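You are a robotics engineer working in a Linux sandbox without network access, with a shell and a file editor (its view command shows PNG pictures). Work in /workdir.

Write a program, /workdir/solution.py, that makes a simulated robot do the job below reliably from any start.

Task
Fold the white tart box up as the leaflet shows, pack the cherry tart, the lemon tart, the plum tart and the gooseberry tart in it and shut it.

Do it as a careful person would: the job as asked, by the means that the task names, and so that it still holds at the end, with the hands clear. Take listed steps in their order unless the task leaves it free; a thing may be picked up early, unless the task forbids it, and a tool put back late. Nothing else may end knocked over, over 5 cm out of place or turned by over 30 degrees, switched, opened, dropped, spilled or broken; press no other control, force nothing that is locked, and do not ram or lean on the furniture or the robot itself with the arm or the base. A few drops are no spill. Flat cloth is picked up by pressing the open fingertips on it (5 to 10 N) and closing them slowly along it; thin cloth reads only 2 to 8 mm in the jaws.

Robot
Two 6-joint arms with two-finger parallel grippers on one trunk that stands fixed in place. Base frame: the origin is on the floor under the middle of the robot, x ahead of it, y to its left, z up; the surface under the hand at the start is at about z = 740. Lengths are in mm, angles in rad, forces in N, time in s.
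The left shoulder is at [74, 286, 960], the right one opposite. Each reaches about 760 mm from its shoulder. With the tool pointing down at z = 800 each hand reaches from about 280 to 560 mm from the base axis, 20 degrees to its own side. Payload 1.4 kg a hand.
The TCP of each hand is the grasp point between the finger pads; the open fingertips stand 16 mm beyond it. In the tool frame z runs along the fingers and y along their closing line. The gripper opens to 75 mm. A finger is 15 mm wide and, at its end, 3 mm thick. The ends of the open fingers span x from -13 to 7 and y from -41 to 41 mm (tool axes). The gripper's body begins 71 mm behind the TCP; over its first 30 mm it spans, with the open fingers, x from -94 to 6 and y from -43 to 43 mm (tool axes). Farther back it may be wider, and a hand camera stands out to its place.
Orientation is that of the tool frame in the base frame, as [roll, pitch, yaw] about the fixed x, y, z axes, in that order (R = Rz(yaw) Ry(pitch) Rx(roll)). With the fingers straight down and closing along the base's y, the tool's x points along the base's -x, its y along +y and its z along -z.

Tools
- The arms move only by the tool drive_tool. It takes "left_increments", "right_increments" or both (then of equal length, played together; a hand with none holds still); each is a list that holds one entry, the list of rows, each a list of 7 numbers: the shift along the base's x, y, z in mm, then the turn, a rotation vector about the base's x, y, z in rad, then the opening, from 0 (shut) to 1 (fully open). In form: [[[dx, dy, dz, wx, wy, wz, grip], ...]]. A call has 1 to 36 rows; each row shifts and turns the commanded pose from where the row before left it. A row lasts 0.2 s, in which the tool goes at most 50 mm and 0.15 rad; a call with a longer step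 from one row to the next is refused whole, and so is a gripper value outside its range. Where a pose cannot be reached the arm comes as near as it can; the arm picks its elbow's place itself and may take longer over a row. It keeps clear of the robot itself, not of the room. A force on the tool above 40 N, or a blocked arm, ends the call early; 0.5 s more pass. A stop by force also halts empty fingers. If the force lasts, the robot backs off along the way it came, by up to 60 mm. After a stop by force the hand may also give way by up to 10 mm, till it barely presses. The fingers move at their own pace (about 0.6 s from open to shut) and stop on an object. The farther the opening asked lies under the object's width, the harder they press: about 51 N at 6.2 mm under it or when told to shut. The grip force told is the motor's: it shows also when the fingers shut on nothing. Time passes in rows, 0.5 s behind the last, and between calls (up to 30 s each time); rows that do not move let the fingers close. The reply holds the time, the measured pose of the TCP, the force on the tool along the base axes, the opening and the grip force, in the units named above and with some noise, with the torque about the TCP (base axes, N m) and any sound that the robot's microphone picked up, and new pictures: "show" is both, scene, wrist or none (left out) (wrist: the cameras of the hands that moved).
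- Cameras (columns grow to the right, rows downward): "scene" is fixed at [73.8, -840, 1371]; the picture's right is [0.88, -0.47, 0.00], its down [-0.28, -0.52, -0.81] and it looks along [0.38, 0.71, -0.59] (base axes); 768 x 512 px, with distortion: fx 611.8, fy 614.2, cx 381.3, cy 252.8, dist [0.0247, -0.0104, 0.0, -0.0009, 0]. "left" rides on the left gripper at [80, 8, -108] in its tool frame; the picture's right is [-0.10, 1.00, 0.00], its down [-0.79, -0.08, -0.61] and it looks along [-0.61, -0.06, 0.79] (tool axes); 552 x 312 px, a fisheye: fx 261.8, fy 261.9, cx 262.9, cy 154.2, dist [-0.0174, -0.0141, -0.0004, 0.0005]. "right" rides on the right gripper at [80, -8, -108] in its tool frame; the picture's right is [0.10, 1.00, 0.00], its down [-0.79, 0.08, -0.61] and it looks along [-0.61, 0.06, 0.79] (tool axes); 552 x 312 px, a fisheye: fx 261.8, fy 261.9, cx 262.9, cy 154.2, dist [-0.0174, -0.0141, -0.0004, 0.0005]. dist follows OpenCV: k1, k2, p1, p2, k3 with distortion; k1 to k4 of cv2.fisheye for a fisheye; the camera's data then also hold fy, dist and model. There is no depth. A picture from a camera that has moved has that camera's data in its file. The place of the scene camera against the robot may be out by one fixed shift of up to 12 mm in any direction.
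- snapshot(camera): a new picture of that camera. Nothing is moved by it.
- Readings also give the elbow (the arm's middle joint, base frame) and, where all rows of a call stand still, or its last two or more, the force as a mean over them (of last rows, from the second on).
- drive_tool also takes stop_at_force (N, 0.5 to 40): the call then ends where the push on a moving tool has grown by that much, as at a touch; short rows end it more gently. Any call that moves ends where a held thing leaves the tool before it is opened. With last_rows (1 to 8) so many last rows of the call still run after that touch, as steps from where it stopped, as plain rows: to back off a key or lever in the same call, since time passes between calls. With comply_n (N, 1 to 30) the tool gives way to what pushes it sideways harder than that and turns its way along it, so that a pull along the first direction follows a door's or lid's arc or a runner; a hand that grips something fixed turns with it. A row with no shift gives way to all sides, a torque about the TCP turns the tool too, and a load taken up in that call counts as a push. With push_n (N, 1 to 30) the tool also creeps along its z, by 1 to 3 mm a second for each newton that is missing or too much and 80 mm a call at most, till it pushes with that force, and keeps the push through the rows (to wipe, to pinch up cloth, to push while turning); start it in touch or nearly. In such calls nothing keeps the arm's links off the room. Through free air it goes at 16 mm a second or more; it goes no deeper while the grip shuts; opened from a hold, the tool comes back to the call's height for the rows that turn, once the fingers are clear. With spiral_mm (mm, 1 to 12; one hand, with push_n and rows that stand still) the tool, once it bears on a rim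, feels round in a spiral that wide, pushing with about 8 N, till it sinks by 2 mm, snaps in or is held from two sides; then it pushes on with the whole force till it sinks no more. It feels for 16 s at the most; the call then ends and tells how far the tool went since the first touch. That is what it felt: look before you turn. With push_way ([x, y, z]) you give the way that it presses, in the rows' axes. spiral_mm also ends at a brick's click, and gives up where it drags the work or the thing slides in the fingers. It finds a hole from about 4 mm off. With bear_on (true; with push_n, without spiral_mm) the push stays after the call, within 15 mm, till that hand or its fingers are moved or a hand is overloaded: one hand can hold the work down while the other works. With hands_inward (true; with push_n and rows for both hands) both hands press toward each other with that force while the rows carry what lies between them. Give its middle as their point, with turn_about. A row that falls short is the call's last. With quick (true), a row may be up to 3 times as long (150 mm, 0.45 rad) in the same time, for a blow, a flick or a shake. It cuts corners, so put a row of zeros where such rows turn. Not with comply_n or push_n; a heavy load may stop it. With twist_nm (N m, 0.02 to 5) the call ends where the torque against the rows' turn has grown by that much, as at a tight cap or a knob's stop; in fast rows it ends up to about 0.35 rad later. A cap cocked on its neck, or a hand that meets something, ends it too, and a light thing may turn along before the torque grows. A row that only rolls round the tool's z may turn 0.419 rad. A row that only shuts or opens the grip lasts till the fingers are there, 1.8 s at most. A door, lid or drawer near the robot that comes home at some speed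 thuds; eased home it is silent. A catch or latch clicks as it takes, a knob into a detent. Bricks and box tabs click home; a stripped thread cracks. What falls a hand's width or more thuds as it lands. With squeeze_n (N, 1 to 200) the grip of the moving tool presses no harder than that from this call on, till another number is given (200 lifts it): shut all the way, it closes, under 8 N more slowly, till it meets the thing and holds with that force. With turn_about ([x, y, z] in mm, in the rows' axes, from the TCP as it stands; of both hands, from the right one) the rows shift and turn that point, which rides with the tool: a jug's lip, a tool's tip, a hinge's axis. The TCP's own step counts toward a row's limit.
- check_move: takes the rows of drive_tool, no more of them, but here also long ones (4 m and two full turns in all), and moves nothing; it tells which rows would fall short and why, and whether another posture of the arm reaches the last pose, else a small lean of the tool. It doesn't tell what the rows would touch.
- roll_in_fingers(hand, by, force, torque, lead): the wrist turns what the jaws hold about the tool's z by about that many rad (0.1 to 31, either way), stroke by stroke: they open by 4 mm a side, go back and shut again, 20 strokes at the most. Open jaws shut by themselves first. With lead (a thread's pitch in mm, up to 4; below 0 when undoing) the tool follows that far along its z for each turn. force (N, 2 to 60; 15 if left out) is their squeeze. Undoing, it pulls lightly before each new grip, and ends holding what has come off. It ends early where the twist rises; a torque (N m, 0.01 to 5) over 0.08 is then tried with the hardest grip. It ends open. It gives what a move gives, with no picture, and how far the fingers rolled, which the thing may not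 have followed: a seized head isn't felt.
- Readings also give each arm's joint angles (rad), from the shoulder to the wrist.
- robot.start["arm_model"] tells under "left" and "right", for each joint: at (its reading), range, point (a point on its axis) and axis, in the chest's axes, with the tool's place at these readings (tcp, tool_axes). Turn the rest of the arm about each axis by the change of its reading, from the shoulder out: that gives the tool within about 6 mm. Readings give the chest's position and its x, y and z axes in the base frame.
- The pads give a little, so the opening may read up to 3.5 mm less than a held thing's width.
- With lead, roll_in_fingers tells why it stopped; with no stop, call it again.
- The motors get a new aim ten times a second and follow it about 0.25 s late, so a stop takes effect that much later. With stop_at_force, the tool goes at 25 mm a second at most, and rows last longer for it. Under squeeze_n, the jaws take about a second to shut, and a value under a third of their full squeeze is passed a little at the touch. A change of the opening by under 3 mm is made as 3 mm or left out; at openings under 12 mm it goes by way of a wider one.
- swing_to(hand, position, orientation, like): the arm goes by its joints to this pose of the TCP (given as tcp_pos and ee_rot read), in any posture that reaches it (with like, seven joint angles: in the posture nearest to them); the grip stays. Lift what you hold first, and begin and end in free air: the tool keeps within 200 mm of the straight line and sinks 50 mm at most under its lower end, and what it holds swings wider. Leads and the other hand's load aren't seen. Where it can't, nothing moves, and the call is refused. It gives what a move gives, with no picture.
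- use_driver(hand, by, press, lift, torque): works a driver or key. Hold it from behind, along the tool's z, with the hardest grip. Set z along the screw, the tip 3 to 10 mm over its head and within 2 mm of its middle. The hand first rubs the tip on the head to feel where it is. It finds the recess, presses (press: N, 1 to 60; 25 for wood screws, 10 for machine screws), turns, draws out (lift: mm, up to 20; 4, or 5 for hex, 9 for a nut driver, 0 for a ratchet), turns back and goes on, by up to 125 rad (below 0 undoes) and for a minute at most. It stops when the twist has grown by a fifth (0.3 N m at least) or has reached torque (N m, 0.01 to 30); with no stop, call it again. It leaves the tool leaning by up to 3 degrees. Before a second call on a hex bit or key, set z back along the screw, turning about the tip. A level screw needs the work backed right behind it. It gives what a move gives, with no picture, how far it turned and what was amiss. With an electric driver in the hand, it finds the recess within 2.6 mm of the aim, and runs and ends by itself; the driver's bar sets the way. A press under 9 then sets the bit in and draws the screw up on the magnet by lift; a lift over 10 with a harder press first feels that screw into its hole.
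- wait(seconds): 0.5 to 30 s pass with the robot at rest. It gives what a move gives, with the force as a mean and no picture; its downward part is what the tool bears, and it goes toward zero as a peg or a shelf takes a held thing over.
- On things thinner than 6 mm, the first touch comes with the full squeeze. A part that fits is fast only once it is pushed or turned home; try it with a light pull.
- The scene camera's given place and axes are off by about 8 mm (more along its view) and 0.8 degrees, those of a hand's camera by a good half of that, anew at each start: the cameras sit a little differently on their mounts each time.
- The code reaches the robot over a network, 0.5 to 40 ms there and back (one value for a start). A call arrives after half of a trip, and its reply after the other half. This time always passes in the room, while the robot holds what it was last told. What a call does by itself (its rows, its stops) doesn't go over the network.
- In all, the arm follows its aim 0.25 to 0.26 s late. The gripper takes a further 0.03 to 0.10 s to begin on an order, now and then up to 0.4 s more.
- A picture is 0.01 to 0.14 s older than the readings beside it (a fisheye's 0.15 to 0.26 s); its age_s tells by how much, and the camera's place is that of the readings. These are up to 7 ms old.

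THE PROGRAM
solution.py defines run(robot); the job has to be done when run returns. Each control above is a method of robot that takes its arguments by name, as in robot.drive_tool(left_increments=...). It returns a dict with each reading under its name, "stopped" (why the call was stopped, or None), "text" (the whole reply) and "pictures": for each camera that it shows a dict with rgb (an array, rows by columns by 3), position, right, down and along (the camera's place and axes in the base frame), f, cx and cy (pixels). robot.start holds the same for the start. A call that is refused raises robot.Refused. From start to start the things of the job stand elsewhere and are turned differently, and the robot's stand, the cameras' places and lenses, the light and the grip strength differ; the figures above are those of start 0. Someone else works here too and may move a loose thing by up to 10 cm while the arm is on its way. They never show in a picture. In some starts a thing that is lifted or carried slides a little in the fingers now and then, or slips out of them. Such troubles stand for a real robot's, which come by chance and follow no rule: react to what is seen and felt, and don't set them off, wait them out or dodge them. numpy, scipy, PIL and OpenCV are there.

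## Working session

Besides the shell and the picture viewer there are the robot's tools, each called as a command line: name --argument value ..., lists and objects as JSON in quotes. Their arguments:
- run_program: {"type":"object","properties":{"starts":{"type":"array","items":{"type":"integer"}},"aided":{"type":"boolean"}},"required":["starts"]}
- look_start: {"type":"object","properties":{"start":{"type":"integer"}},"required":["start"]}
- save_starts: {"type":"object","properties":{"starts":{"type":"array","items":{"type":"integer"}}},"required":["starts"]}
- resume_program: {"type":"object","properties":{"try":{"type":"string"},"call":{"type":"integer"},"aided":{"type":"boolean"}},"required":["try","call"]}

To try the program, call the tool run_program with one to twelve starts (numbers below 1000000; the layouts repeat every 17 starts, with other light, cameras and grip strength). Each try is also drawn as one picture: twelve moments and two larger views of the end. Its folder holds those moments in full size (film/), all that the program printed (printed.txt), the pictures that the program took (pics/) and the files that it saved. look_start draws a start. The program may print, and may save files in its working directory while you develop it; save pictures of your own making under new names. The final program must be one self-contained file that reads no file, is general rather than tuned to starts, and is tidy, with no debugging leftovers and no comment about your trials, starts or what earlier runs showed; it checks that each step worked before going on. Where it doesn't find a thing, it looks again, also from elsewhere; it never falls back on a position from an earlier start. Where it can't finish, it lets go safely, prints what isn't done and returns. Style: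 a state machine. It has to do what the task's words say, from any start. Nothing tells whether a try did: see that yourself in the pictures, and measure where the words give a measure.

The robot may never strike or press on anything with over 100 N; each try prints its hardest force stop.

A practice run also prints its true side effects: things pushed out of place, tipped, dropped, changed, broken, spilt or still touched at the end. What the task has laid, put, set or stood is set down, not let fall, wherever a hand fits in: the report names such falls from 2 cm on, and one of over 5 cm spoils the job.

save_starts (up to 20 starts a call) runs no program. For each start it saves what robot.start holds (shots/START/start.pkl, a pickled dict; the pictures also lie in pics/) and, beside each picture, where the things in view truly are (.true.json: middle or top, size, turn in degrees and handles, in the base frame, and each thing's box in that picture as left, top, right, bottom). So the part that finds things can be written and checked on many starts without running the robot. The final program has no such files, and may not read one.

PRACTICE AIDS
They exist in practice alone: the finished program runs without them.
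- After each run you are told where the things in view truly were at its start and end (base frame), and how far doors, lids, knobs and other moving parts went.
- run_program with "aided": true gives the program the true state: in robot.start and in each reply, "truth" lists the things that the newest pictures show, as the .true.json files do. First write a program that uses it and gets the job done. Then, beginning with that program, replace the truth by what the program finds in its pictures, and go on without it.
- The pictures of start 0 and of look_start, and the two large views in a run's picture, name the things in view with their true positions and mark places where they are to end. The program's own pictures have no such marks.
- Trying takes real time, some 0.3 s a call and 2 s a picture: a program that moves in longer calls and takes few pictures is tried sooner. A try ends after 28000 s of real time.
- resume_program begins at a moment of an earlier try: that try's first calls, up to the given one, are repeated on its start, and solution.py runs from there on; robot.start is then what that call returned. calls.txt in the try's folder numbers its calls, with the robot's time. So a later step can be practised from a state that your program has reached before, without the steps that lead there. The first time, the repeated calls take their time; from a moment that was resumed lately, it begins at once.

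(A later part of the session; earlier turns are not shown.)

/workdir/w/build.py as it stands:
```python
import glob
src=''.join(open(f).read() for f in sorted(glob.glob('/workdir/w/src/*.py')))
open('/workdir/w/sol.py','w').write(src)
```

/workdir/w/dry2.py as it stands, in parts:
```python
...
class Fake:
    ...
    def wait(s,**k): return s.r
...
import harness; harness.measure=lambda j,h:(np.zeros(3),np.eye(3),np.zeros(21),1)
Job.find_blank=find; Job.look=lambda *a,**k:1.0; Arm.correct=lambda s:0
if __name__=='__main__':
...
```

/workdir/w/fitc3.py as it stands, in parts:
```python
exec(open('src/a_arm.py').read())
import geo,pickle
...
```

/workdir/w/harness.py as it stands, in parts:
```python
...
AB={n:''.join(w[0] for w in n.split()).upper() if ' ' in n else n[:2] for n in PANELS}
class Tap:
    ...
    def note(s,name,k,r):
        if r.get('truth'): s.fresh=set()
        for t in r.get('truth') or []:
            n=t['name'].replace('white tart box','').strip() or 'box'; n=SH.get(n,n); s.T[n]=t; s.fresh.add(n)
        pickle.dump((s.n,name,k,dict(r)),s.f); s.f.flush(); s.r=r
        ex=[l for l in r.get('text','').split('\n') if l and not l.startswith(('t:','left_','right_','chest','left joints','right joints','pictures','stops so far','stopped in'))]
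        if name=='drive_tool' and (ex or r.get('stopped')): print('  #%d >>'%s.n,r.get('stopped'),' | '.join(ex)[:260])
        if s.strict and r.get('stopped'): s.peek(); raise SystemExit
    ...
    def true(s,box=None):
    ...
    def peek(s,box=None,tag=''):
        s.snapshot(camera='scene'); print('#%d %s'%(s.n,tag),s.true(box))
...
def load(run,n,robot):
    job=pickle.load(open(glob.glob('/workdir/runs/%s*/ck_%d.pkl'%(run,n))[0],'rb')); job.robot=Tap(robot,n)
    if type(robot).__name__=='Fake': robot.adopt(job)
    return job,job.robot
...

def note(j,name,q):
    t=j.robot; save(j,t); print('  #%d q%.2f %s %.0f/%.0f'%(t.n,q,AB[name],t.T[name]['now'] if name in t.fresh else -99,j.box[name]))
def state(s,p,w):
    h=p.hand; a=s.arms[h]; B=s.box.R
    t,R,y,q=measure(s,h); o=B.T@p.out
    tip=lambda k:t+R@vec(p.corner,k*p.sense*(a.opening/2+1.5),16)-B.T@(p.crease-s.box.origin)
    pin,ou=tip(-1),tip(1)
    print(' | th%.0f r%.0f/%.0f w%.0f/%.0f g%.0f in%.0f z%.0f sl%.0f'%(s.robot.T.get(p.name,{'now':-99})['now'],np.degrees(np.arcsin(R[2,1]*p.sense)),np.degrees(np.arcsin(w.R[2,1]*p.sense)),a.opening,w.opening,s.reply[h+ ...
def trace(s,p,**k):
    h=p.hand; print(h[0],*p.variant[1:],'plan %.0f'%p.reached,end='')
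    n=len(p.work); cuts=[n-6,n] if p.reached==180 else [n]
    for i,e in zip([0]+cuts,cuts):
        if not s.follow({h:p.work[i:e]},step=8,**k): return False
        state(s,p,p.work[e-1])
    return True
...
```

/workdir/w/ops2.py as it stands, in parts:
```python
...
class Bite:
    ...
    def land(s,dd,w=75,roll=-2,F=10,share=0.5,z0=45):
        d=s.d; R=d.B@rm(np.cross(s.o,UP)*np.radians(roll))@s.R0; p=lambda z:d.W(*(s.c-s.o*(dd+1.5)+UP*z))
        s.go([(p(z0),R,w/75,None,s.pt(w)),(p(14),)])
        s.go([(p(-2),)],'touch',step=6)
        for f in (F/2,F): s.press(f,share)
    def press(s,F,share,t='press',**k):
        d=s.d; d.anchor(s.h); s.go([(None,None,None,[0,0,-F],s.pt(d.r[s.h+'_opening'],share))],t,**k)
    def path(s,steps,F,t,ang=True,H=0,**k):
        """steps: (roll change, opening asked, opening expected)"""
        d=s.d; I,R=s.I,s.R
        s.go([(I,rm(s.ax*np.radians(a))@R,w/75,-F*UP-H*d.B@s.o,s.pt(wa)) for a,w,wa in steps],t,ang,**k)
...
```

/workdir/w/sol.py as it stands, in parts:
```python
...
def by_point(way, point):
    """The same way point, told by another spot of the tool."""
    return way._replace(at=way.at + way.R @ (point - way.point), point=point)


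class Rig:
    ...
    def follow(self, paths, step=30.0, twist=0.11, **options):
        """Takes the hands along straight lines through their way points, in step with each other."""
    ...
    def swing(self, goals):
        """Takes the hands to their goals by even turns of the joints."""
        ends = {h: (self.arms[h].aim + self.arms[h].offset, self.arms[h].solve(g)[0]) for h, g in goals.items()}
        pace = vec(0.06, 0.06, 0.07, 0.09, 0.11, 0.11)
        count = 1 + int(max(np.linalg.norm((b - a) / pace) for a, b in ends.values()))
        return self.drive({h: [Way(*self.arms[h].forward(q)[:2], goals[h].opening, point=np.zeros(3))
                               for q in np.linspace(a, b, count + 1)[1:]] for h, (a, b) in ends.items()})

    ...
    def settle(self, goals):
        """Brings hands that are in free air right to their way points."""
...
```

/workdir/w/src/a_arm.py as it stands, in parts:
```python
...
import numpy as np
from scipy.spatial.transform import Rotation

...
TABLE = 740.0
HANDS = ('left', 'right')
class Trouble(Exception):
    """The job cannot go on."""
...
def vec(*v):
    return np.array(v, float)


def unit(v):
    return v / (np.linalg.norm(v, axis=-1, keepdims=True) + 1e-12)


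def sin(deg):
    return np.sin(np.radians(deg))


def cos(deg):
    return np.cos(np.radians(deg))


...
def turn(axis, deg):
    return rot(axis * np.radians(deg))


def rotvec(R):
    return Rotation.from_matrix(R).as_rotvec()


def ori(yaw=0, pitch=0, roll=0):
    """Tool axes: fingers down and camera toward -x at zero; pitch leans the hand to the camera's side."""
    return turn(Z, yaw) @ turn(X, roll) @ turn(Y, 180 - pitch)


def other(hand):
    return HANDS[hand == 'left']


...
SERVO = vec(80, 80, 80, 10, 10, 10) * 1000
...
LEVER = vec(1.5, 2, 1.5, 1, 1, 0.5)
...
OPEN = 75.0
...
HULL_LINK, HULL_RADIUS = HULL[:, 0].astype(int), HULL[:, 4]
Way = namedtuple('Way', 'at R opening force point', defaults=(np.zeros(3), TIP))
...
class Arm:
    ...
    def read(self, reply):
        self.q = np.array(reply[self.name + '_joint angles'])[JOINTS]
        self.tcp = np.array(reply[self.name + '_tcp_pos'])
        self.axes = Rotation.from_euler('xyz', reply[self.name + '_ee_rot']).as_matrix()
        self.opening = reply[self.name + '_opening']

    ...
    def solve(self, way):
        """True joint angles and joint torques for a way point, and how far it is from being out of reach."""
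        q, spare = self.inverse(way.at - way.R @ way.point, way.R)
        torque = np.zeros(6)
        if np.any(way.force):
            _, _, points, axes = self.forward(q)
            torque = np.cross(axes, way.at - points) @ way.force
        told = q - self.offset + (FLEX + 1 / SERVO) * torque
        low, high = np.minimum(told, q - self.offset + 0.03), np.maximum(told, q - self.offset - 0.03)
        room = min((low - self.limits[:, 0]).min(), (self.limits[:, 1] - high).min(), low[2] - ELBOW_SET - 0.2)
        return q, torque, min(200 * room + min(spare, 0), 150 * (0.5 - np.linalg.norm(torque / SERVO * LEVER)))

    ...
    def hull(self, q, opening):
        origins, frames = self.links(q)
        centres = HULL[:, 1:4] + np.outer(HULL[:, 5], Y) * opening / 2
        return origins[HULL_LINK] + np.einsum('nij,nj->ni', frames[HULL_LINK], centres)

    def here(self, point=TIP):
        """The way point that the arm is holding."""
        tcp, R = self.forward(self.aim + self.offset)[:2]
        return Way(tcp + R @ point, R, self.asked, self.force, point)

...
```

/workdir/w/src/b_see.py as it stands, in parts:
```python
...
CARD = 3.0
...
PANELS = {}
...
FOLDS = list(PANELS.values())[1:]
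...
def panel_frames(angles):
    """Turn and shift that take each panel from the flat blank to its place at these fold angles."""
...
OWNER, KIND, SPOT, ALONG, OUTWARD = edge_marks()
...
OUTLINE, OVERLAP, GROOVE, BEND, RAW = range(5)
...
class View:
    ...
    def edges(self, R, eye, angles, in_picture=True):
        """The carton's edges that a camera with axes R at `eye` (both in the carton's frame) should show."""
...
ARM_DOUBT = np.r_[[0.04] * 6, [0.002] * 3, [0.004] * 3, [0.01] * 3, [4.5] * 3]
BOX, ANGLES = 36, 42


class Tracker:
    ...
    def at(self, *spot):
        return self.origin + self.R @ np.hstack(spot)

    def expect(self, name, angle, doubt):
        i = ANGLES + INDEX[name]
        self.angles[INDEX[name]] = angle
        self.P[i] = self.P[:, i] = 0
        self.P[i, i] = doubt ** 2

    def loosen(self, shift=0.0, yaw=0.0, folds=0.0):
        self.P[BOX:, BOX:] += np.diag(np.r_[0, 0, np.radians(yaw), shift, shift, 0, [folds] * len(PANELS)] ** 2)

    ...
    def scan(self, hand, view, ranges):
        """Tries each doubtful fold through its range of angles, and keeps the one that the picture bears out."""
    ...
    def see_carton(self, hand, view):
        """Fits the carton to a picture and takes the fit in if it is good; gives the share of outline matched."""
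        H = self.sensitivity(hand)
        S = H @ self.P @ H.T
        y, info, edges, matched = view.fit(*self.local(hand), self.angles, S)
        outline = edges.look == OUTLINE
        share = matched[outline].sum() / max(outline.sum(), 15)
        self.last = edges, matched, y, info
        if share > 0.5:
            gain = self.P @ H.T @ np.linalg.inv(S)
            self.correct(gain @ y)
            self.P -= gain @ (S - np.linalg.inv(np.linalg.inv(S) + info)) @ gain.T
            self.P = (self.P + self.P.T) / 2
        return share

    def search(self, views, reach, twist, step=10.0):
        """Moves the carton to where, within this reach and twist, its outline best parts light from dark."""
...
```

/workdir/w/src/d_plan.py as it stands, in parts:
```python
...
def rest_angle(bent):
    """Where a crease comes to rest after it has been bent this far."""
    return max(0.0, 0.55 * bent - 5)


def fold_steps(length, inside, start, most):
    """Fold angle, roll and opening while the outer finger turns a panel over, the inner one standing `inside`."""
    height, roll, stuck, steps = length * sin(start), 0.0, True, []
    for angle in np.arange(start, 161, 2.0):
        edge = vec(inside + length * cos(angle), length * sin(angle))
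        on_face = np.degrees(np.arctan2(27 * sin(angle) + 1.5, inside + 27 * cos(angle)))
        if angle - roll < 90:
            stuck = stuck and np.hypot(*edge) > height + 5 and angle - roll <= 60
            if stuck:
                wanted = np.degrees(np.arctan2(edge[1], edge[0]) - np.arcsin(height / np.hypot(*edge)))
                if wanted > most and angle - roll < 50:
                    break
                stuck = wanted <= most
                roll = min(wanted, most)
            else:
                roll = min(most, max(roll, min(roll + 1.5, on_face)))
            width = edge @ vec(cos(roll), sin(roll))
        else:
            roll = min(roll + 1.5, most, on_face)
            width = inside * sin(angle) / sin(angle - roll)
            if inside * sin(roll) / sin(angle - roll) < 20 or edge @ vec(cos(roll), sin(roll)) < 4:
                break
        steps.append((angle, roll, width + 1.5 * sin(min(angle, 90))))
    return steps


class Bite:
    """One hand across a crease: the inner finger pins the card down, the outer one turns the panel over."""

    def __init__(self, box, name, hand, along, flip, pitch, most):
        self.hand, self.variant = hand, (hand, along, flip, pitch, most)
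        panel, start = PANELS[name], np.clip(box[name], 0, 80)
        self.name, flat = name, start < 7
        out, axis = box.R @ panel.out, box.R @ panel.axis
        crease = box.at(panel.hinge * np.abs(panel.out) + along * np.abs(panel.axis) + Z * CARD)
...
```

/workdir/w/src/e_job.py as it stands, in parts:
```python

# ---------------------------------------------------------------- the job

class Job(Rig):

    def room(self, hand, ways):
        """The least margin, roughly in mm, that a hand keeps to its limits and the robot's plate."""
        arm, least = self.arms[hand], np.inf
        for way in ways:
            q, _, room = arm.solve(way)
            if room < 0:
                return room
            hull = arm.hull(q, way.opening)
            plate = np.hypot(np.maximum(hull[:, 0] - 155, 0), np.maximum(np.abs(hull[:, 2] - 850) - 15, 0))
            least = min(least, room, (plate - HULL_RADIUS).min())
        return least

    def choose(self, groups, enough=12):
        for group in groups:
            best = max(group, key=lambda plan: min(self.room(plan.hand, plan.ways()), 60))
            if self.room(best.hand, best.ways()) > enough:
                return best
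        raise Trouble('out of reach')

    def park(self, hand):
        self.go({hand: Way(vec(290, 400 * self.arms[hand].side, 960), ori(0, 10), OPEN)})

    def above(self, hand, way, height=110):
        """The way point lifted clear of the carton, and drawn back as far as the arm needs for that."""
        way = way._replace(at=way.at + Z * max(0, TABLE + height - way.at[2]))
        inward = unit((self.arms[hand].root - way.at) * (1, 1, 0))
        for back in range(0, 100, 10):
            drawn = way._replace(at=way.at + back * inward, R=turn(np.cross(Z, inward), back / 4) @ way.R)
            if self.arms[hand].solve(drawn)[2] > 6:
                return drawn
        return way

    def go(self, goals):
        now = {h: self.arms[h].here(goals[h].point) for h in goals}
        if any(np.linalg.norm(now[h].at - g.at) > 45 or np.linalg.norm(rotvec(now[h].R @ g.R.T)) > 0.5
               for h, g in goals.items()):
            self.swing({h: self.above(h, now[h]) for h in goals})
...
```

```bash
cd /workdir/w; python - <<'E'
s=open('src/d_plan.py').read()
i=s.index('class Bite:')
s=s[:i]+'''def reach_and_bend(box, name):
    """How far a panel reaches from its crease and how far it is bent; the rim counts with the inner wall."""
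    names = ['rim', 'inner'] if name == 'rim' else [name]
    return sum(PANELS[n].length for n in names) - 3 * (name == 'rim'), sum(box[n] for n in names)


class Bite:
    """One hand across a crease: the inner finger pins the card down, the outer one turns the panel over."""

    def __init__(self, box, name, hand, along, flip, pitch, most):
        self.name, self.hand, self.variant = name, hand, (hand, along, flip, pitch, most)
        panel, (length, start) = PANELS[name], reach_and_bend(box, name)
        self.touched = [p.name for p in FOLDS if panel.index in p.chain] + [n for n in PANELS if 'ear' in n and name == 'rim']
        start = np.clip(start, 0, 80)
        flat = start < 7
        out, axis = box.R @ panel.out, box.R @ panel.axis
        crease = box.at(panel.hinge * np.abs(panel.out) + along * np.abs(panel.axis) + Z * CARD)
        R = box.R @ ori(flip + 90 * abs(panel.out[0]), pitch)
        corner = 7 if pitch > 0 else -10
        if flat:
            R = turn(Z, 10 * np.sign(corner * np.cross(out, R[:, 0])[2])) @ R
        sense = np.sign(out @ R[:, 1])
        inside = min(OPEN - 4 - length * cos(start), length + 9)
        steps = fold_steps(length, inside, start, min(most, 24) if flat else most)
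        self.reached = steps[-1][0]
        pinning, self.squeeze = (25, 17) if flat else (19, 12) if start < 25 else (13, 10)

        def way(roll, width, asked, press=0.0, lift=0.0, share=1.0, aside=0.0):
            pin = Way(crease - (inside + 1.5 - aside) * out + lift * Z, turn(axis, roll) @ R, asked,
                      -press * Z - press * np.clip(0.22 - roll / 120, 0, 0.22) * out,
                      vec(corner, -sense * (width / 2 + 1.5), 16))
            return by_point(pin, pin.point * (1, 2 * share - 1, 1))

        dip, aside = -4.0 if flat else -1.0, 10 * sin(start)
        self.hover = way(0, OPEN, OPEN, lift=max(45, length * sin(start) + 20), aside=aside)
        self.near = way(dip, OPEN, OPEN, lift=11, aside=aside)
        self.land = [way(dip, OPEN, OPEN, lift=5), way(dip, OPEN, OPEN, 5, share=0.6),
                     way(dip, OPEN, OPEN, pinning, share=0.85)]
        asked, marks = OPEN, steps[:1]
        for step in steps:
            if abs(step[1] - marks[-1][1]) > 3.5 or marks[-1][2] - step[2] > 3.5 or step is steps[-1]:
                marks.append(step)
        self.work = [way(dip * part, steps[0][2], steps[0][2] - less, pinning, share=0.85) for part, less in (
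            (1, 4), (0.95, 4), (0.9, 4), (0.8, 8), (0.65, 8), (0.5, 12), (0.35, 12), (0.2, 12))[::1 if flat else 3]]
        for angle, roll, width in marks:
            wanted = width - np.interp(angle - roll, (25, 80), (12, 1))
            if wanted < asked - 3:
                asked = wanted
            self.work.append(way(roll, width, asked, pinning))
        self.axis, self.out, self.crease, self.sense, self.corner = axis, out, crease, sense, corner
        if inside > length + 4:
            self.reached, grip = 180, inside - 29
            self.work += [way(12, grip + 1, grip, 12, share=0.6), way(6, grip, grip, 16, share=0.3),
                          way(2, grip, grip, 18, share=0.15), way(1, grip, grip, 18, share=0.15)]
            marks = [(0, 17, 64), (0, 23, grip + 14), (0, 23, grip + 4), (0, 16, grip - 4), (0, 6, grip - 8)]
        else:
            marks = marks[::-3][::-1]
        self.leave = [way(roll, min(OPEN, width + 8), min(OPEN, width + 8), 12) for _, roll, width in marks[::-1]]
        self.leave += [way(0, OPEN, OPEN, 8), way(0, OPEN, OPEN, lift=5), way(0, OPEN, OPEN, lift=15, aside=aside),
                       way(0, OPEN, OPEN, lift=72, aside=aside)]

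    def ways(self):
        return [self.hover, self.near, self.land[-1]] + self.work[::-3] + self.leave[::2]


def bites(box, name):
    along = {'side': (0, -30, 30, -60, 60), 'wing': (-232, -208, -258), 'flap': (0, -40, 40), 'rim': (0, -10, 10)}
    pitches = (-5, 5) if reach_and_bend(box, name)[1] < 7 else (-5, 5, -20, 20)
    for most in (38, 33, 29):
        yield [Bite(box, name, *variant, most)
               for variant in itertools.product(HANDS, along[name.split()[-1]], (0, 180), pitches)]


class Hold:
    """Shut fingers press the carton down."""
    touched = ()

    def __init__(self, box, hand, v, yaw, pitch, roll):
        self.hand, self.variant = hand, (hand, v, yaw, pitch, roll)
        R = box.R @ turn(X, roll) @ ori(yaw, pitch)
        way = lambda lift, press=0: Way(box.at(0, v, CARD + lift), R, 0, -press * Z, vec(7 if pitch > 0 else -3, 0, 16))
        self.hover, self.near, self.press = way(75), way(10), way(0, 17)

    def ways(self):
        return [self.hover, self.press]


def holds(box, hand, places):
    side = 1 if hand == 'left' else -1
    return [Hold(box, hand, v, side * yaw, pitch, -side * roll)
            for v, yaw, pitch, roll in itertools.product(places, (-70, -35, 0, 35), (5, 20), (0, 15, 28))]


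class EarSweep:
    """One finger swings an ear round, and the jaws nip it flat against its side."""

    def __init__(self, box, name, hand, flip, pitch, roll):
        self.name, self.hand, self.variant = name, hand, (hand, flip, pitch, roll)
        ear = PANELS[name]
        side = FOLDS[ear.parent - 1]
        self.touched = (name, side.name)
        inward, ahead = -box.R @ side.out, box.R @ ear.out
        hinge = box.at(side.hinge * X + ear.hinge * Y + 44 * Z)
        R = box.R @ turn(Y, -roll) @ ori(flip + 90, pitch)
        sense = np.sign(inward @ R[:, 1])

        def way(angle, lift=0.0, radius=38.0):
            width = np.clip(radius * sin(min(angle, 90)) + 24, 20, OPEN)
            return Way(hinge + radius * (sin(angle) * inward + cos(angle) * ahead) + lift * Z, R, width,
                       point=vec(-4, sense * (width / 2 + 3), 4))

        first = np.clip(box[name], 0, 100) - 38
        nip = lambda opening, lift=0.0: Way(hinge + 2 * inward - 36 * ahead + lift * Z, R, opening, point=vec(-4, 0, 4))
        self.hover = way(first, 50)._replace(opening=OPEN)
        self.near = way(first)
        self.work = [way(angle) for angle in np.arange(first + 15, 140, 14)] + [nip(46), nip(28)] + [nip(0)] * 5
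        self.leave = [nip(40), nip(OPEN), nip(OPEN), nip(OPEN, 55)]

    def ways(self):
        return [self.hover, self.near] + self.work[:-4:2] + self.leave[-2:]


def ear_sweeps(box, name, hand):
    return [EarSweep(box, name, hand, *variant)
            for variant in itertools.product((0, 180), (0, -15, 15, 28), (0, 10, -10, 18))]
'''
open('src/d_plan.py','w').write(s)

s=open('src/a_arm.py').read()
s=s.replace("150 * (0.5 - np.linalg.norm(torque / SERVO * LEVER))","100 * (0.52 - np.linalg.norm(torque / SERVO * LEVER))")
open('src/a_arm.py','w').write(s)

s=open('src/b_see.py').read()
s=s.replace("""        outline = edges.look == OUTLINE
        share = matched[outline].sum() / max(outline.sum(), 15)
        self.last = edges, matched, y, info
        if share > 0.5:
""","""        clear = np.isin(edges.look, (OUTLINE, RAW))
        ways = [clear & (np.abs(ALONG[edges.mark, k]) > 0.6) for k in (0, 1)]
        share = min((matched[w].sum() + 1.5) / (w.sum() + 3) for w in ways)
        self.last = edges, matched, y, info
        if share > GOOD_FIT:
""").replace("BOX, ANGLES = 36, 42","BOX, ANGLES = 36, 42\nGOOD_FIT = 0.62")
s=s.replace("""    def expect(self, name""","""    def gap(self, spheres, skipped):
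        \"\"\"The least distance from a hand's hull to the panels that stand up.\"\"\"
        least = np.inf
        local = (spheres - self.origin) @ self.R
        for p, R, t in zip(PANELS.values(), *panel_frames(self.angles)):
            if p.name not in skipped and (p.outline @ R[2] + t[2]).max() > 10:
                c = (local - t) @ R
                away = np.linalg.norm(c - c.clip(p.outline.min(0), p.outline.max(0)), axis=-1)
                least = min(least, (away - HULL_RADIUS).min())
        return least

    def expect(self, name""")
open('src/b_see.py','w').write(s)

open('src/e_job.py','w').write('''

# ---------------------------------------------------------------- the job

def gap(a, b):
    """The least distance between the hulls of the two arms, each in several postures."""
    return (cdist(a.reshape(-1, 3), b.reshape(-1, 3))
            - np.tile(HULL_RADIUS, len(a))[:, None] - np.tile(HULL_RADIUS, len(b))).min()


class Job(Rig):

    def room(self, plan):
        """The least margin, roughly in mm, that a plan keeps to the arm's limits, the robot's plate and the carton."""
        arm, least, hulls, told = self.arms[plan.hand], 40, [], []
        for way in plan.ways():
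            q, torque, room = arm.solve(way)
            least = min(least, room)
            if least < 0:
                return least
            hulls.append(arm.hull(q, way.opening))
            told += [arm.hull(q + torque / SERVO, way.opening)] if torque.any() else []
        plan.hulls = np.array(hulls + told)
        plate = np.hypot(np.maximum(plan.hulls[..., 0] - 155, 0), np.maximum(np.abs(plan.hulls[..., 2] - 850) - 15, 0))
        return min(least, (plate - HULL_RADIUS).min(), self.box.gap(np.array(hulls), plan.touched) + 10)

    def choose(self, groups, enough=12):
        """The roomiest plan of the first group that has one with room enough."""
        best, most = None, 0
        for group in groups:
            for plan in group:
                room = self.room(plan)
                if room > most:
                    best, most = plan, room
            if most > enough:
                break
        if not best:
            raise Trouble('the carton is out of reach')
        return best

    def choose_pair(self, holds, plans):
        """The holding hand's plan and the working hand's that leave the most room together."""
        ranked = lambda group, n: sorted(((self.room(p), p) for p in group), key=lambda x: -x[0])[:n]
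        pairs = [(min(a, b, gap(hold.hulls, plan.hulls)), hold, plan)
                 for (a, hold), (b, plan) in itertools.product(ranked(holds, 50), ranked(plans, 10)) if min(a, b) > 0]
        room, hold, plan = max(pairs, key=lambda x: x[0], default=(0, None, None))
        if room <= 0:
            raise Trouble('the carton is out of reach')
        print('pair %.0f' % room, hold.variant, plan.variant)
        return hold, plan

    def park(self, hand):
        if self.arms[hand].tcp[2] < 950 or self.arms[hand].tcp[1] * self.arms[hand].side < 350:
            self.go({hand: Way(vec(290, 400 * self.arms[hand].side, 960), ori(0, 10), OPEN)})

    def above(self, hand, way, height=110):
        """The way point lifted clear of the carton, and drawn back as far as the arm needs for that."""
        way = way._replace(at=way.at + Z * max(0, TABLE + height - way.at[2]))
        inward = unit((self.arms[hand].root - way.at) * (1, 1, 0))
        for back in range(0, 100, 10):
            drawn = way._replace(at=way.at + back * inward, R=turn(np.cross(Z, inward), back / 4) @ way.R)
            if self.arms[hand].solve(drawn)[2] > 6:
                return drawn
        return way

    def go(self, goals):
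        now = {h: self.arms[h].here(goals[h].point) for h in goals}
        if any(np.linalg.norm(now[h].at - g.at) > 45 or np.linalg.norm(rotvec(now[h].R @ g.R.T)) > 0.5
               for h, g in goals.items()):
            self.swing({h: self.above(h, now[h]) for h in goals})
            self.swing({h: self.above(h, g) for h, g in goals.items()})
        self.follow({h: [g, g] for h, g in goals.items()})

    def back_off(self, goals):
        """Takes hands that were stopped into free air, and finds out where their commands stand."""
        self.swing(goals)
        self.settle(goals)

    def look(self, hand, ranges=None):
        """Takes a picture and finds the carton in it; the folds in `ranges` may lie anywhere between two angles."""
        box, view = self.box, self.view(hand)
        before = box.origin, box.R
        for attempt in range(2):
            if attempt:
                box.search({hand: view}, 70, 16)
                ranges = {name: (0, high) for name, (_, high) in (ranges or {}).items()}
            if ranges:
                box.scan(hand, view, ranges)
            self.q = box.see_carton(hand, view)
            if self.q > GOOD_FIT:
                return True
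        box.origin, box.R = before
        return False

    def survey(self, ranges=None, reach=140, twist=28):
        """Finds the carton anew, from high up and with both cameras."""
        box = self.box
        for x, y in ((400, 190), (340, 230), (440, 170)):
            self.go({h: Way(vec(x, box.at(0, -60, 0)[1] + y * a.side, 960), ori(-10 * a.side), OPEN)
                     for h, a in self.arms.items()})
            views = {h: self.view(h) for h in HANDS}
            box.search(views, reach, twist)
            found = False
            for h in HANDS:
                if ranges:
                    box.scan(h, views[h], ranges)
                found |= box.see_carton(h, views[h]) > GOOD_FIT
            if found:
                return
        raise Trouble('the carton is not to be seen')

    def find_blank(self):
        self.survey(reach=200, twist=44)
        for hand, v in (('right', -150), ('left', 20)):
            self.park(other(hand))
            for yaw, height in ((25, 110), (-15, 60)):
                self.go({hand: Way(self.box.at(-30, v, height), self.box.R @ ori(yaw * self.arms[hand].side, 10), OPEN)})
                self.look(hand)

    def crease(self, name, wanted):
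        """Bites a panel over again and again, until it stands up by itself."""
        box, plan, ranges = self.box, None, None
        for _ in range(12):
            plan = plan and Bite(box, name, *plan.variant)
            if not plan or self.room(plan) < 12:
                plan = self.choose(bites(box, name))
            hand = plan.hand
            self.park(other(hand))
            self.go({hand: plan.hover})
            if not self.look(hand, ranges):
                self.note(name)
                self.survey(ranges)
                continue
            self.note(name)
            start = reach_and_bend(box, name)[1]
            if start > wanted:
                return
            plan, ranges = Bite(box, name, *plan.variant), None
            if self.room(plan) < 0:
                continue
            self.follow({hand: [plan.hover]})
            self.settle({hand: plan.near})
            if not (self.follow({hand: plan.land}, step=8) and self.trace(plan, squeeze_n=plan.squeeze)
                    and self.follow({hand: plan.leave}, step=10, squeeze_n=200)):
                self.back_off({hand: plan.leave[-1]})
            box.loosen(shift=5, yaw=2, folds=0.5)
            if name == 'rim':
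                box.expect('rim', rest_angle(plan.reached / 2), 3)
                box.expect('inner', rest_angle(plan.reached / 2), 5)
                ranges = {'inner': (-6, 30)}
            else:
                box.expect(name, max(start, rest_angle(plan.reached)), 10)
                ranges = {name: (max(start - 6, 0), box[name] + 12)}
        raise Trouble('the %s does not stand up' % name)

    def hold(self, plan):
        self.go({plan.hand: plan.hover})
        self.look(plan.hand)
        plan = Hold(self.box, *plan.variant)
        self.follow({plan.hand: [plan.hover, plan.near]})
        self.follow({plan.hand: [plan.press._replace(force=-4 * Z), plan.press]}, step=6)
        return plan

    def release(self, plan):
        self.follow({plan.hand: [plan.near._replace(at=plan.press.at), plan.near, plan.hover]}, step=20)

    def fold_ear(self, name):
        box, hand = self.box, 'left' if 'front' in name else 'right'
        hold, plan = self.choose_pair(holds(box, other(hand), (-40, -120) if hand == 'left' else (40, 112)),
                                      ear_sweeps(box, name, hand))
        self.park(hand)
        hold = self.hold(hold)
        self.go({hand: plan.hover})
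        self.look(hand)
        self.note(name)
        plan = EarSweep(box, name, *plan.variant)
        self.follow({hand: [plan.hover, plan.near._replace(at=plan.near.at + 40 * Z)]})
        self.settle({hand: plan.near})
        self.follow({hand: plan.work}, step=10, squeeze_n=10)
        self.robot.peek(box)
        self.follow({hand: plan.leave}, step=12, squeeze_n=200)
        box.loosen(shift=3, yaw=1.5, folds=1)
        box.expect(name, 94, 10)
        self.look(hand, {name: (30, 110)})
        self.release(hold)
        self.note(name)
''')
s=open('src/a_arm.py').read()
s=s.replace("from scipy.spatial.transform","from scipy.spatial.distance import cdist\nfrom scipy.spatial.transform")
open('src/a_arm.py','w').write(s)
s=open('harness.py').read()
s=s.replace("def note(j,name,q):","def note(j,name):").replace("(t.n,q,AB","(t.n,getattr(j,'q',0),AB").replace("cuts=[n-6,n] if p.reached==180 else [n]","cuts=[n]")
open('harness.py','w').write(s)
s=open('dry2.py').read()
s=s.replace("Job.look=lambda *a,**k:1.0","Job.look=lambda *a,**k:True")
open('dry2.py','w').write(s)
E
cat > /workdir/solution.py <<'E'
import sys; sys.path.insert(0,'/workdir/w')
from harness import *
def run(robot):
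    tap=Tap(robot); j=Job(tap); Tap.strict=False; j.find_blank()
    for name in ('near side','far side'):
        j.crease(name,86); print(tap.true(j.box))
    for name in ('near back ear','far back ear','near front ear','far front ear'):
        j.fold_ear(name)
    j.crease('rim',9); print(tap.true(j.box))
E
python dry2.py 14 | grep -v '^#' | cut -c1-75 | paste - - 
```

```text
  #6 q0.00 NS -0/0	l 60 180 5 38 plan 32 | th-0 r-0/23 w59/59 g0 in88 z13 sl0  #17 q0.00 NS -0
r -60 0 20 38 plan 65 | th-0 r0/38 w52/52 g0 in88 z13 sl0  #23 q0.00 NS -0/	r -60 0 20 38 plan 127 | th-0 r0/38 w22/22 g0 in88 z13 sl0  #29 q0.00 NS -0
r -60 0 20 38 plan 161 | th-0 r0/24 w24/24 g0 in88 z13 sl0  #35 q0.00 NS -0	r -60 0 20 38 plan 180 | th-0 r0/1 w32/32 g0 in88 z13 sl0  #41 q0.00 NS -0/
true [415, 47] y-10 est [415, 47] y-10.0 NS=-0/94	  #48 q0.00 FS -99/0
l 60 0 5 38 plan 32 | th-99 r-0/23 w59/59 g0 in74 z13 sl0  #54 q0.00 FS -99	l 60 0 5 38 plan 65 | th-99 r-0/38 w52/52 g0 in74 z13 sl0  #60 q0.00 FS -99
l 60 0 5 38 plan 127 | th-99 r-0/38 w22/22 g0 in74 z13 sl0  #66 q0.00 FS -9	l 60 0 5 38 plan 161 | th-99 r-0/24 w24/24 g0 in74 z13 sl0  #72 q0.00 FS -9
l 60 0 5 38 plan 180 | th-99 r-0/1 w32/32 g0 in74 z13 sl0  #78 q0.00 FS -99	true [415, 47] y-10 est [415, 47] y-10.0 NS=-0/94 FS=?/94
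pair 34 ('left', 112, -70, 5, -15) ('right', 0, 15, 10)	  #86 q0.00 NBE 0/0
  #92 q0.00 NBE 0/94	pair 34 ('left', 112, -70, 5, -15) ('right', 0, 28, 0)
  #101 q0.00 FBE -99/0	  #107 q0.00 FBE -99/94
pair 34 ('right', -120, -35, 20, 0) ('left', 0, -15, -10)	  #118 q0.00 NFE -0/0
  #124 q0.00 NFE -0/94	pair 34 ('right', -120, 0, 5, 0) ('left', 0, -15, 18)
  #135 q0.00 FFE -99/0	  #141 q0.00 FFE -99/94
  #147 q0.00 ri -0/0	l -10 0 5 38 plan 28 | th-0 r0/22 w59/59 g0 in170 z13 sl0  #153 q0.00 ri -0
l -10 0 5 38 plan 33 | th-0 r0/22 w59/59 g0 in170 z13 sl0  #159 q0.00 ri -0	l -10 0 5 38 plan 54 | th-0 r0/37 w56/56 g0 in169 z13 sl0  #165 q0.00 ri -0
true [415, 47] y-10 est [415, 47] y-10.0 ri=-0/10 in=-0/10 NS=-0/94 NFE=-0/	14 dry done 161 calls 1439 rows 2 s
```

run_program --starts '[14]' --aided true

```text
start 14: the program crashed; ended at 267 s after 167 calls; force stops 0; side effects: none; picture: runs/052_start14/film.png
truly, at the start (base frame, mm): white tart box middle [415.0, 49.0, 741.0], turned 170.0 degrees; cherry tart middle [439.0, 442.0, 750.0], turned 147.0 degrees; white tart box inside top [414.0, 47.0, 743.0], turned 170.0 degrees; lemon tart middle [543.0, 374.0, 750.0], turned -117.0 degrees; plum tart middle [332.0, -359.0, 750.0], turned -134.0 degrees; gooseberry tart middle [640.0, -308.0, 750.0], turned 64.0 degrees; white tart box right front ear middle [330.0, 179.0, 741.0], turned to -0.0 degrees (shut 90.0, open 0.0); white tart box wall top middle [440.0, 187.0, 741.0], turned to -0.0 degrees (shut 90.0, open 0.0); white tart box front wall middle [435.0, 159.0, 741.0], turned to -0.0 degrees (shut 90.0, open 0.0); white tart box inner wall middle [445.0, 215.0, 741.0], turned to -0.0 degrees (shut 90.0, open 0.0); white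 tart box right lid wing middle [279.0, -153.0, 741.0], turned to 0.0 degrees (shut 90.0, open 0.0); white tart box right side middle [309.0, 68.0, 741.0], turned to -0.0 degrees (shut 90.0, open 0.0); white tart box right back ear middle [289.0, -42.0, 741.0], turned to 0.0 degrees (shut 90.0, open 0.0); white tart box lid middle [375.0, -167.0, 741.0], turned to 0.0 degrees (shut 90.0, open 0.0); white tart box back wall middle [394.0, -62.0, 741.0], turned to -0.0 degrees (shut 90.0, open 0.0); white tart box lid flap middle [356.0, -268.0, 741.0], turned to 0.0 degrees (shut 90.0, open 0.0)
truly, at the end (base frame, mm): white tart box middle [467.0, 41.0, 742.0], turned 170.0 degrees; cherry tart middle [439.0, 442.0, 750.0], turned 147.0 degrees; white tart box inside top [467.0, 39.0, 743.0], turned 170.0 degrees; lemon tart middle [543.0, 374.0, 750.0], turned -117.0 degrees; plum tart middle [332.0, -359.0, 750.0], turned -134.0 degrees; gooseberry tart middle [640.0, -308.0, 750.0], turned 64.0 degrees; white tart box right back ear middle [362.0, -54.0, 766.0], turned to -1.3 degrees (shut 90.0, open 0.0); white tart box right side middle [382.0, 56.0, 767.0], turned to 79.4 degrees (shut 90.0, open 0.0); white tart box back wall middle [447.0, -70.0, 741.0], turned to -0.0 degrees (shut 90.0, open 0.0); white tart box right lid wing middle [332.0, -161.0, 742.0], turned to 0.0 degrees (shut 90.0, open 0.0); white tart box right front ear middle [402.0, 167.0, 766.0], turned to -1.3 degrees (shut 90.0, open 0.0); white tart box lid middle [428.0, -175.0, 741.0], turned to 0.0 degrees (shut 90.0, open 0.0); white tart box left back ear middle [552.0, -88.0, 742.0], turned to 0.1 degrees (shut 90.0, open 0.0); white tart box left side middle [573.0, 21.0, 742.0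], turned to 0.4 degrees (shut 90.0, open 0.0); white tart box front wall middle [487.0, 151.0, 742.0], turned to 0.1 degrees (shut 90.0, open 0.0); white tart box wall top middle [492.0, 180.0, 742.0], turned to -0.0 degrees (shut 90.0, open 0.0)
truly, parts that move: white tart box right front ear turns from 90 (shut) to 0 (open) degrees: -0 at the start, -2.8 to -0 on the way, -1.3 at the end; white tart box wall top turns from 90 (shut) to 0 (open) degrees: -0 at the start, -0 to -0 on the way, -0 at the end; white tart box front wall turns from 90 (shut) to 0 (open) degrees: -0 at the start, -0 to 0.1 on the way, 0.1 at the end; white tart box inner wall turns from 90 (shut) to 0 (open) degrees: -0 at the start, -0 to -0 on the way, -0 at the end; white tart box right lid wing turns from 90 (shut) to 0 (open) degrees: 0 at the start, 0 to 0 on the way, 0 at the end; white tart box right side turns from 90 (shut) to 0 (open) degrees: -0 at the start, -0 to 135.1 on the way, 79.4 at the end; white tart box right back ear turns from 90 (shut) to 0 (open) degrees: 0 at the start, -2.8 to 0 on the way, -1.3 at the end; white tart box lid turns from 90 (shut) to 0 (open) degrees: 0 at the start, -0.1 to 0 on the way, 0 at the end
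  #31 q0.83 NS -0/-0
l 60 180 5 38 plan 32 | th4 r25/23 w59/59 g0 in16 z1 sl-5  #47 q0.88 NS 4/5
r -60 0 20 38 plan 37 | th38 r23/23 w62/59 g8 in17 z1 sl-1  #58 q0.88 NS 14/15
r -60 0 20 38 plan 67 | th63 r36/37 w54/53 g2 in14 z1 sl3  #69 q0.88 NS 28/30
r -60 0 20 38 plan 128 | th68 r42/38 w44/23 g8 in2 z2 sl12  #78 >> stopped in row 2 (right hand): the held thing left the tool; the commanded pose is now the measured one 
  #85 q0.87 NS 35/37
r -60 0 20 38 plan 127 | th116 r40/38 w23/24 g0 in19 z1 sl0  #96 q0.86 NS 56/58
r -60 0 20 38 plan 160 | th134 r36/32 w21/20 g3 in34 z1 sl-3  #105 q0.82 NS 67/69
r -60 0 20 38 plan 161 | th135 r25/22 w29/28 g3 in42 z1 sl2  #116 q0.87 NS 71/72
r -60 0 20 38 plan 160 | th135 r23/20 w33/31 g2 in46 z0 sl1  #127 q0.82 NS 74/74
r -60 0 20 38 plan 180 | th105 r6/1 w28/27 g8 in30 z0 sl8  #138 q0.76 NS 76/77
r -60 0 20 38 plan 180 | th132 r6/1 w29/30 g4 in34 z0 sl4  #149 q0.87 NS 78/78
r -60 0 20 38 plan 180 | th135 r7/1 w31/31 g4 in37 z1 sl1  #160 q0.78 NS 79/79
r -60 0 20 38 plan 180 | th135 r6/1 w33/32 g4 in39 z0 sl1Traceback (most recent call last):
  File "<frozen runpy>", line 203, in _run_module_as_main
  File "<frozen runpy>", line 88, in _run_code
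  File "solution.py", line 6, in run
    j.crease(name,86); print(tap.true(j.box))
    ~~~~~~~~^^^^^^^^^
  File "/workdir/w/sol.py", line 1032, in crease
    raise Trouble('the %s does not stand up' % name)
sol.Trouble: the near side does not stand up
```

```bash
cd /workdir/w; python - <<'E'
s=open('src/d_plan.py').read()
s=s.replace("def fold_steps(length, inside, start, most):","def fold_steps(length, inside, start, most, end):").replace("np.arange(start, 161, 2.0)","np.arange(start, end, 2.0)")
s=s.replace("        steps = fold_steps(length, inside, start, min(most, 24) if flat else most)\n","        end = 139 if 'side' in name else 161\n        steps = fold_steps(length, inside, start, min(most, 24) if flat else most, end)\n")
s=s.replace("pinning, self.squeeze = (25, 17) if flat else (19, 12) if start < 25 else (13, 10)","pinning, self.squeeze, lead = (25, 17, 12) if flat else (19, 11, 7) if start < 24 else (14, 18, 3)")
s=s.replace("steps[0][2] - less, pinning","steps[0][2] - min(less, lead), pinning").replace("(25, 80), (12, 1))","(25, 80), (lead, 1))")
s=s.replace("if inside > length + 4:","if inside > length + 4 and end > 160:")
s=s.replace("/ sin(angle - roll) < 20 or","/ sin(angle - roll) < 14 or")
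open('src/d_plan.py','w').write(s)
E
cat > /workdir/solution.py <<'E'
import sys; sys.path.insert(0,'/workdir/w')
from harness import *
def run(robot):
    j,tap=load('052',96,robot); Tap.strict=False
    for hold in (30,30):
        p=Bite(j.box,'near side','right',-60,0,20,38); h=p.hand
        j.follow({h:[p.hover]}); j.settle({h:p.near}); j.follow({h:p.land},step=8); j.trace(p,squeeze_n=p.squeeze); tap.wait(seconds=hold); state(j,p,p.work[-1])
        j.follow({h:p.leave},step=10,squeeze_n=200); j.box.loosen(5,2,.5); j.look(h,{'near side':(50,100)}); j.note(p.name)
        tap.wait(seconds=30); tap.peek(j.box)
E
```

```text
(no output)
```

resume_program --try "052_start14" --call 96 --aided true

```text
start 14: the program ran to its end; ended at 301 s after 28 calls; force stops 0; side effects: none; picture: runs/053_start14/film.png
truly, at the start (base frame, mm): white tart box middle [415.0, 49.0, 741.0], turned 170.0 degrees; cherry tart middle [439.0, 442.0, 750.0], turned 147.0 degrees; white tart box inside top [414.0, 47.0, 743.0], turned 170.0 degrees; lemon tart middle [543.0, 374.0, 750.0], turned -117.0 degrees; plum tart middle [332.0, -359.0, 750.0], turned -134.0 degrees; gooseberry tart middle [640.0, -308.0, 750.0], turned 64.0 degrees; white tart box right front ear middle [330.0, 179.0, 741.0], turned to -0.0 degrees (shut 90.0, open 0.0); white tart box wall top middle [440.0, 187.0, 741.0], turned to -0.0 degrees (shut 90.0, open 0.0); white tart box front wall middle [435.0, 159.0, 741.0], turned to -0.0 degrees (shut 90.0, open 0.0); white tart box inner wall middle [445.0, 215.0, 741.0], turned to -0.0 degrees (shut 90.0, open 0.0); white tart box right lid wing middle [279.0, -153.0, 741.0], turned to 0.0 degrees (shut 90.0, open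 0.0); white tart box right side middle [309.0, 68.0, 741.0], turned to -0.0 degrees (shut 90.0, open 0.0); white tart box right back ear middle [289.0, -42.0, 741.0], turned to 0.0 degrees (shut 90.0, open 0.0); white tart box lid middle [375.0, -167.0, 741.0], turned to 0.0 degrees (shut 90.0, open 0.0); white tart box back wall middle [394.0, -62.0, 741.0], turned to -0.0 degrees (shut 90.0, open 0.0); white tart box lid flap middle [356.0, -268.0, 741.0], turned to 0.0 degrees (shut 90.0, open 0.0)
truly, at the end (base frame, mm): white tart box middle [435.0, 43.0, 742.0], turned 169.0 degrees; cherry tart middle [439.0, 442.0, 750.0], turned 147.0 degrees; white tart box inside top [435.0, 41.0, 743.0], turned 169.0 degrees; lemon tart middle [543.0, 374.0, 750.0], turned -117.0 degrees; plum tart middle [332.0, -359.0, 750.0], turned -134.0 degrees; gooseberry tart middle [640.0, -308.0, 750.0], turned 64.0 degrees; white tart box right back ear middle [326.0, -50.0, 766.0], turned to 0.0 degrees (shut 90.0, open 0.0); white tart box right side middle [348.0, 60.0, 766.0], turned to 72.0 degrees (shut 90.0, open 0.0); white tart box back wall middle [414.0, -67.0, 741.0], turned to -0.0 degrees (shut 90.0, open 0.0); white tart box right front ear middle [369.0, 170.0, 766.0], turned to 0.0 degrees (shut 90.0, open 0.0); white tart box right lid wing middle [298.0, -157.0, 742.0], turned to 0.0 degrees (shut 90.0, open 0.0); white tart box lid middle [393.0, -172.0, 741.0], turned to 0.0 degrees (shut 90.0, open 0.0); white tart box front wall middle [457.0, 153.0, 742.0], turned to 0.0 degrees (shut 90.0, open 0.0); white tart box left back ear middle [519.0, -87.0, 742.0], turned to 0.1 degrees (shut 90.0, open 0.0); white tart box left side middle [541.0, 22.0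, 742.0], turned to 0.4 degrees (shut 90.0, open 0.0); white tart box wall top middle [463.0, 181.0, 742.0], turned to -0.0 degrees (shut 90.0, open 0.0)
truly, parts that move: white tart box right front ear turns from 90 (shut) to 0 (open) degrees: -0 at the start, -0 to -0 on the way, 0 at the end; white tart box wall top turns from 90 (shut) to 0 (open) degrees: -0 at the start, -0 to -0 on the way, -0 at the end; white tart box front wall turns from 90 (shut) to 0 (open) degrees: -0 at the start, -0 to 0.1 on the way, 0 at the end; white tart box inner wall turns from 90 (shut) to 0 (open) degrees: -0 at the start, -0 to -0 on the way, -0 at the end; white tart box right lid wing turns from 90 (shut) to 0 (open) degrees: 0 at the start, 0 to 0 on the way, 0 at the end; white tart box right side turns from 90 (shut) to 0 (open) degrees: -0 at the start, -0 to 126.3 on the way, 72 at the end; white tart box right back ear turns from 90 (shut) to 0 (open) degrees: 0 at the start, 0 to 0 on the way, 0 at the end; white tart box lid turns from 90 (shut) to 0 (open) degrees: 0 at the start, -0.1 to 0 on the way, 0 at the end
r -60 0 20 38 plan 138 | th123 r39/38 w30/31 g0 in35 z0 sl1 | th124 r39/38 w30/31 g0 in35 z0 sl1  #108 q0.82 NS 73/72
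#110  true [435, 41] y-11 est [431, 32] y-12.5 NS=73/72
r -60 0 20 38 plan 138 | th126 r30/29 w42/42 g0 in54 z1 sl1 | th126 r29/29 w42/42 g0 in54 z-0 sl1  #122 q0.81 NS 72/71
#124  true [435, 41] y-11 est [431, 32] y-12.4 NS=72/71
```

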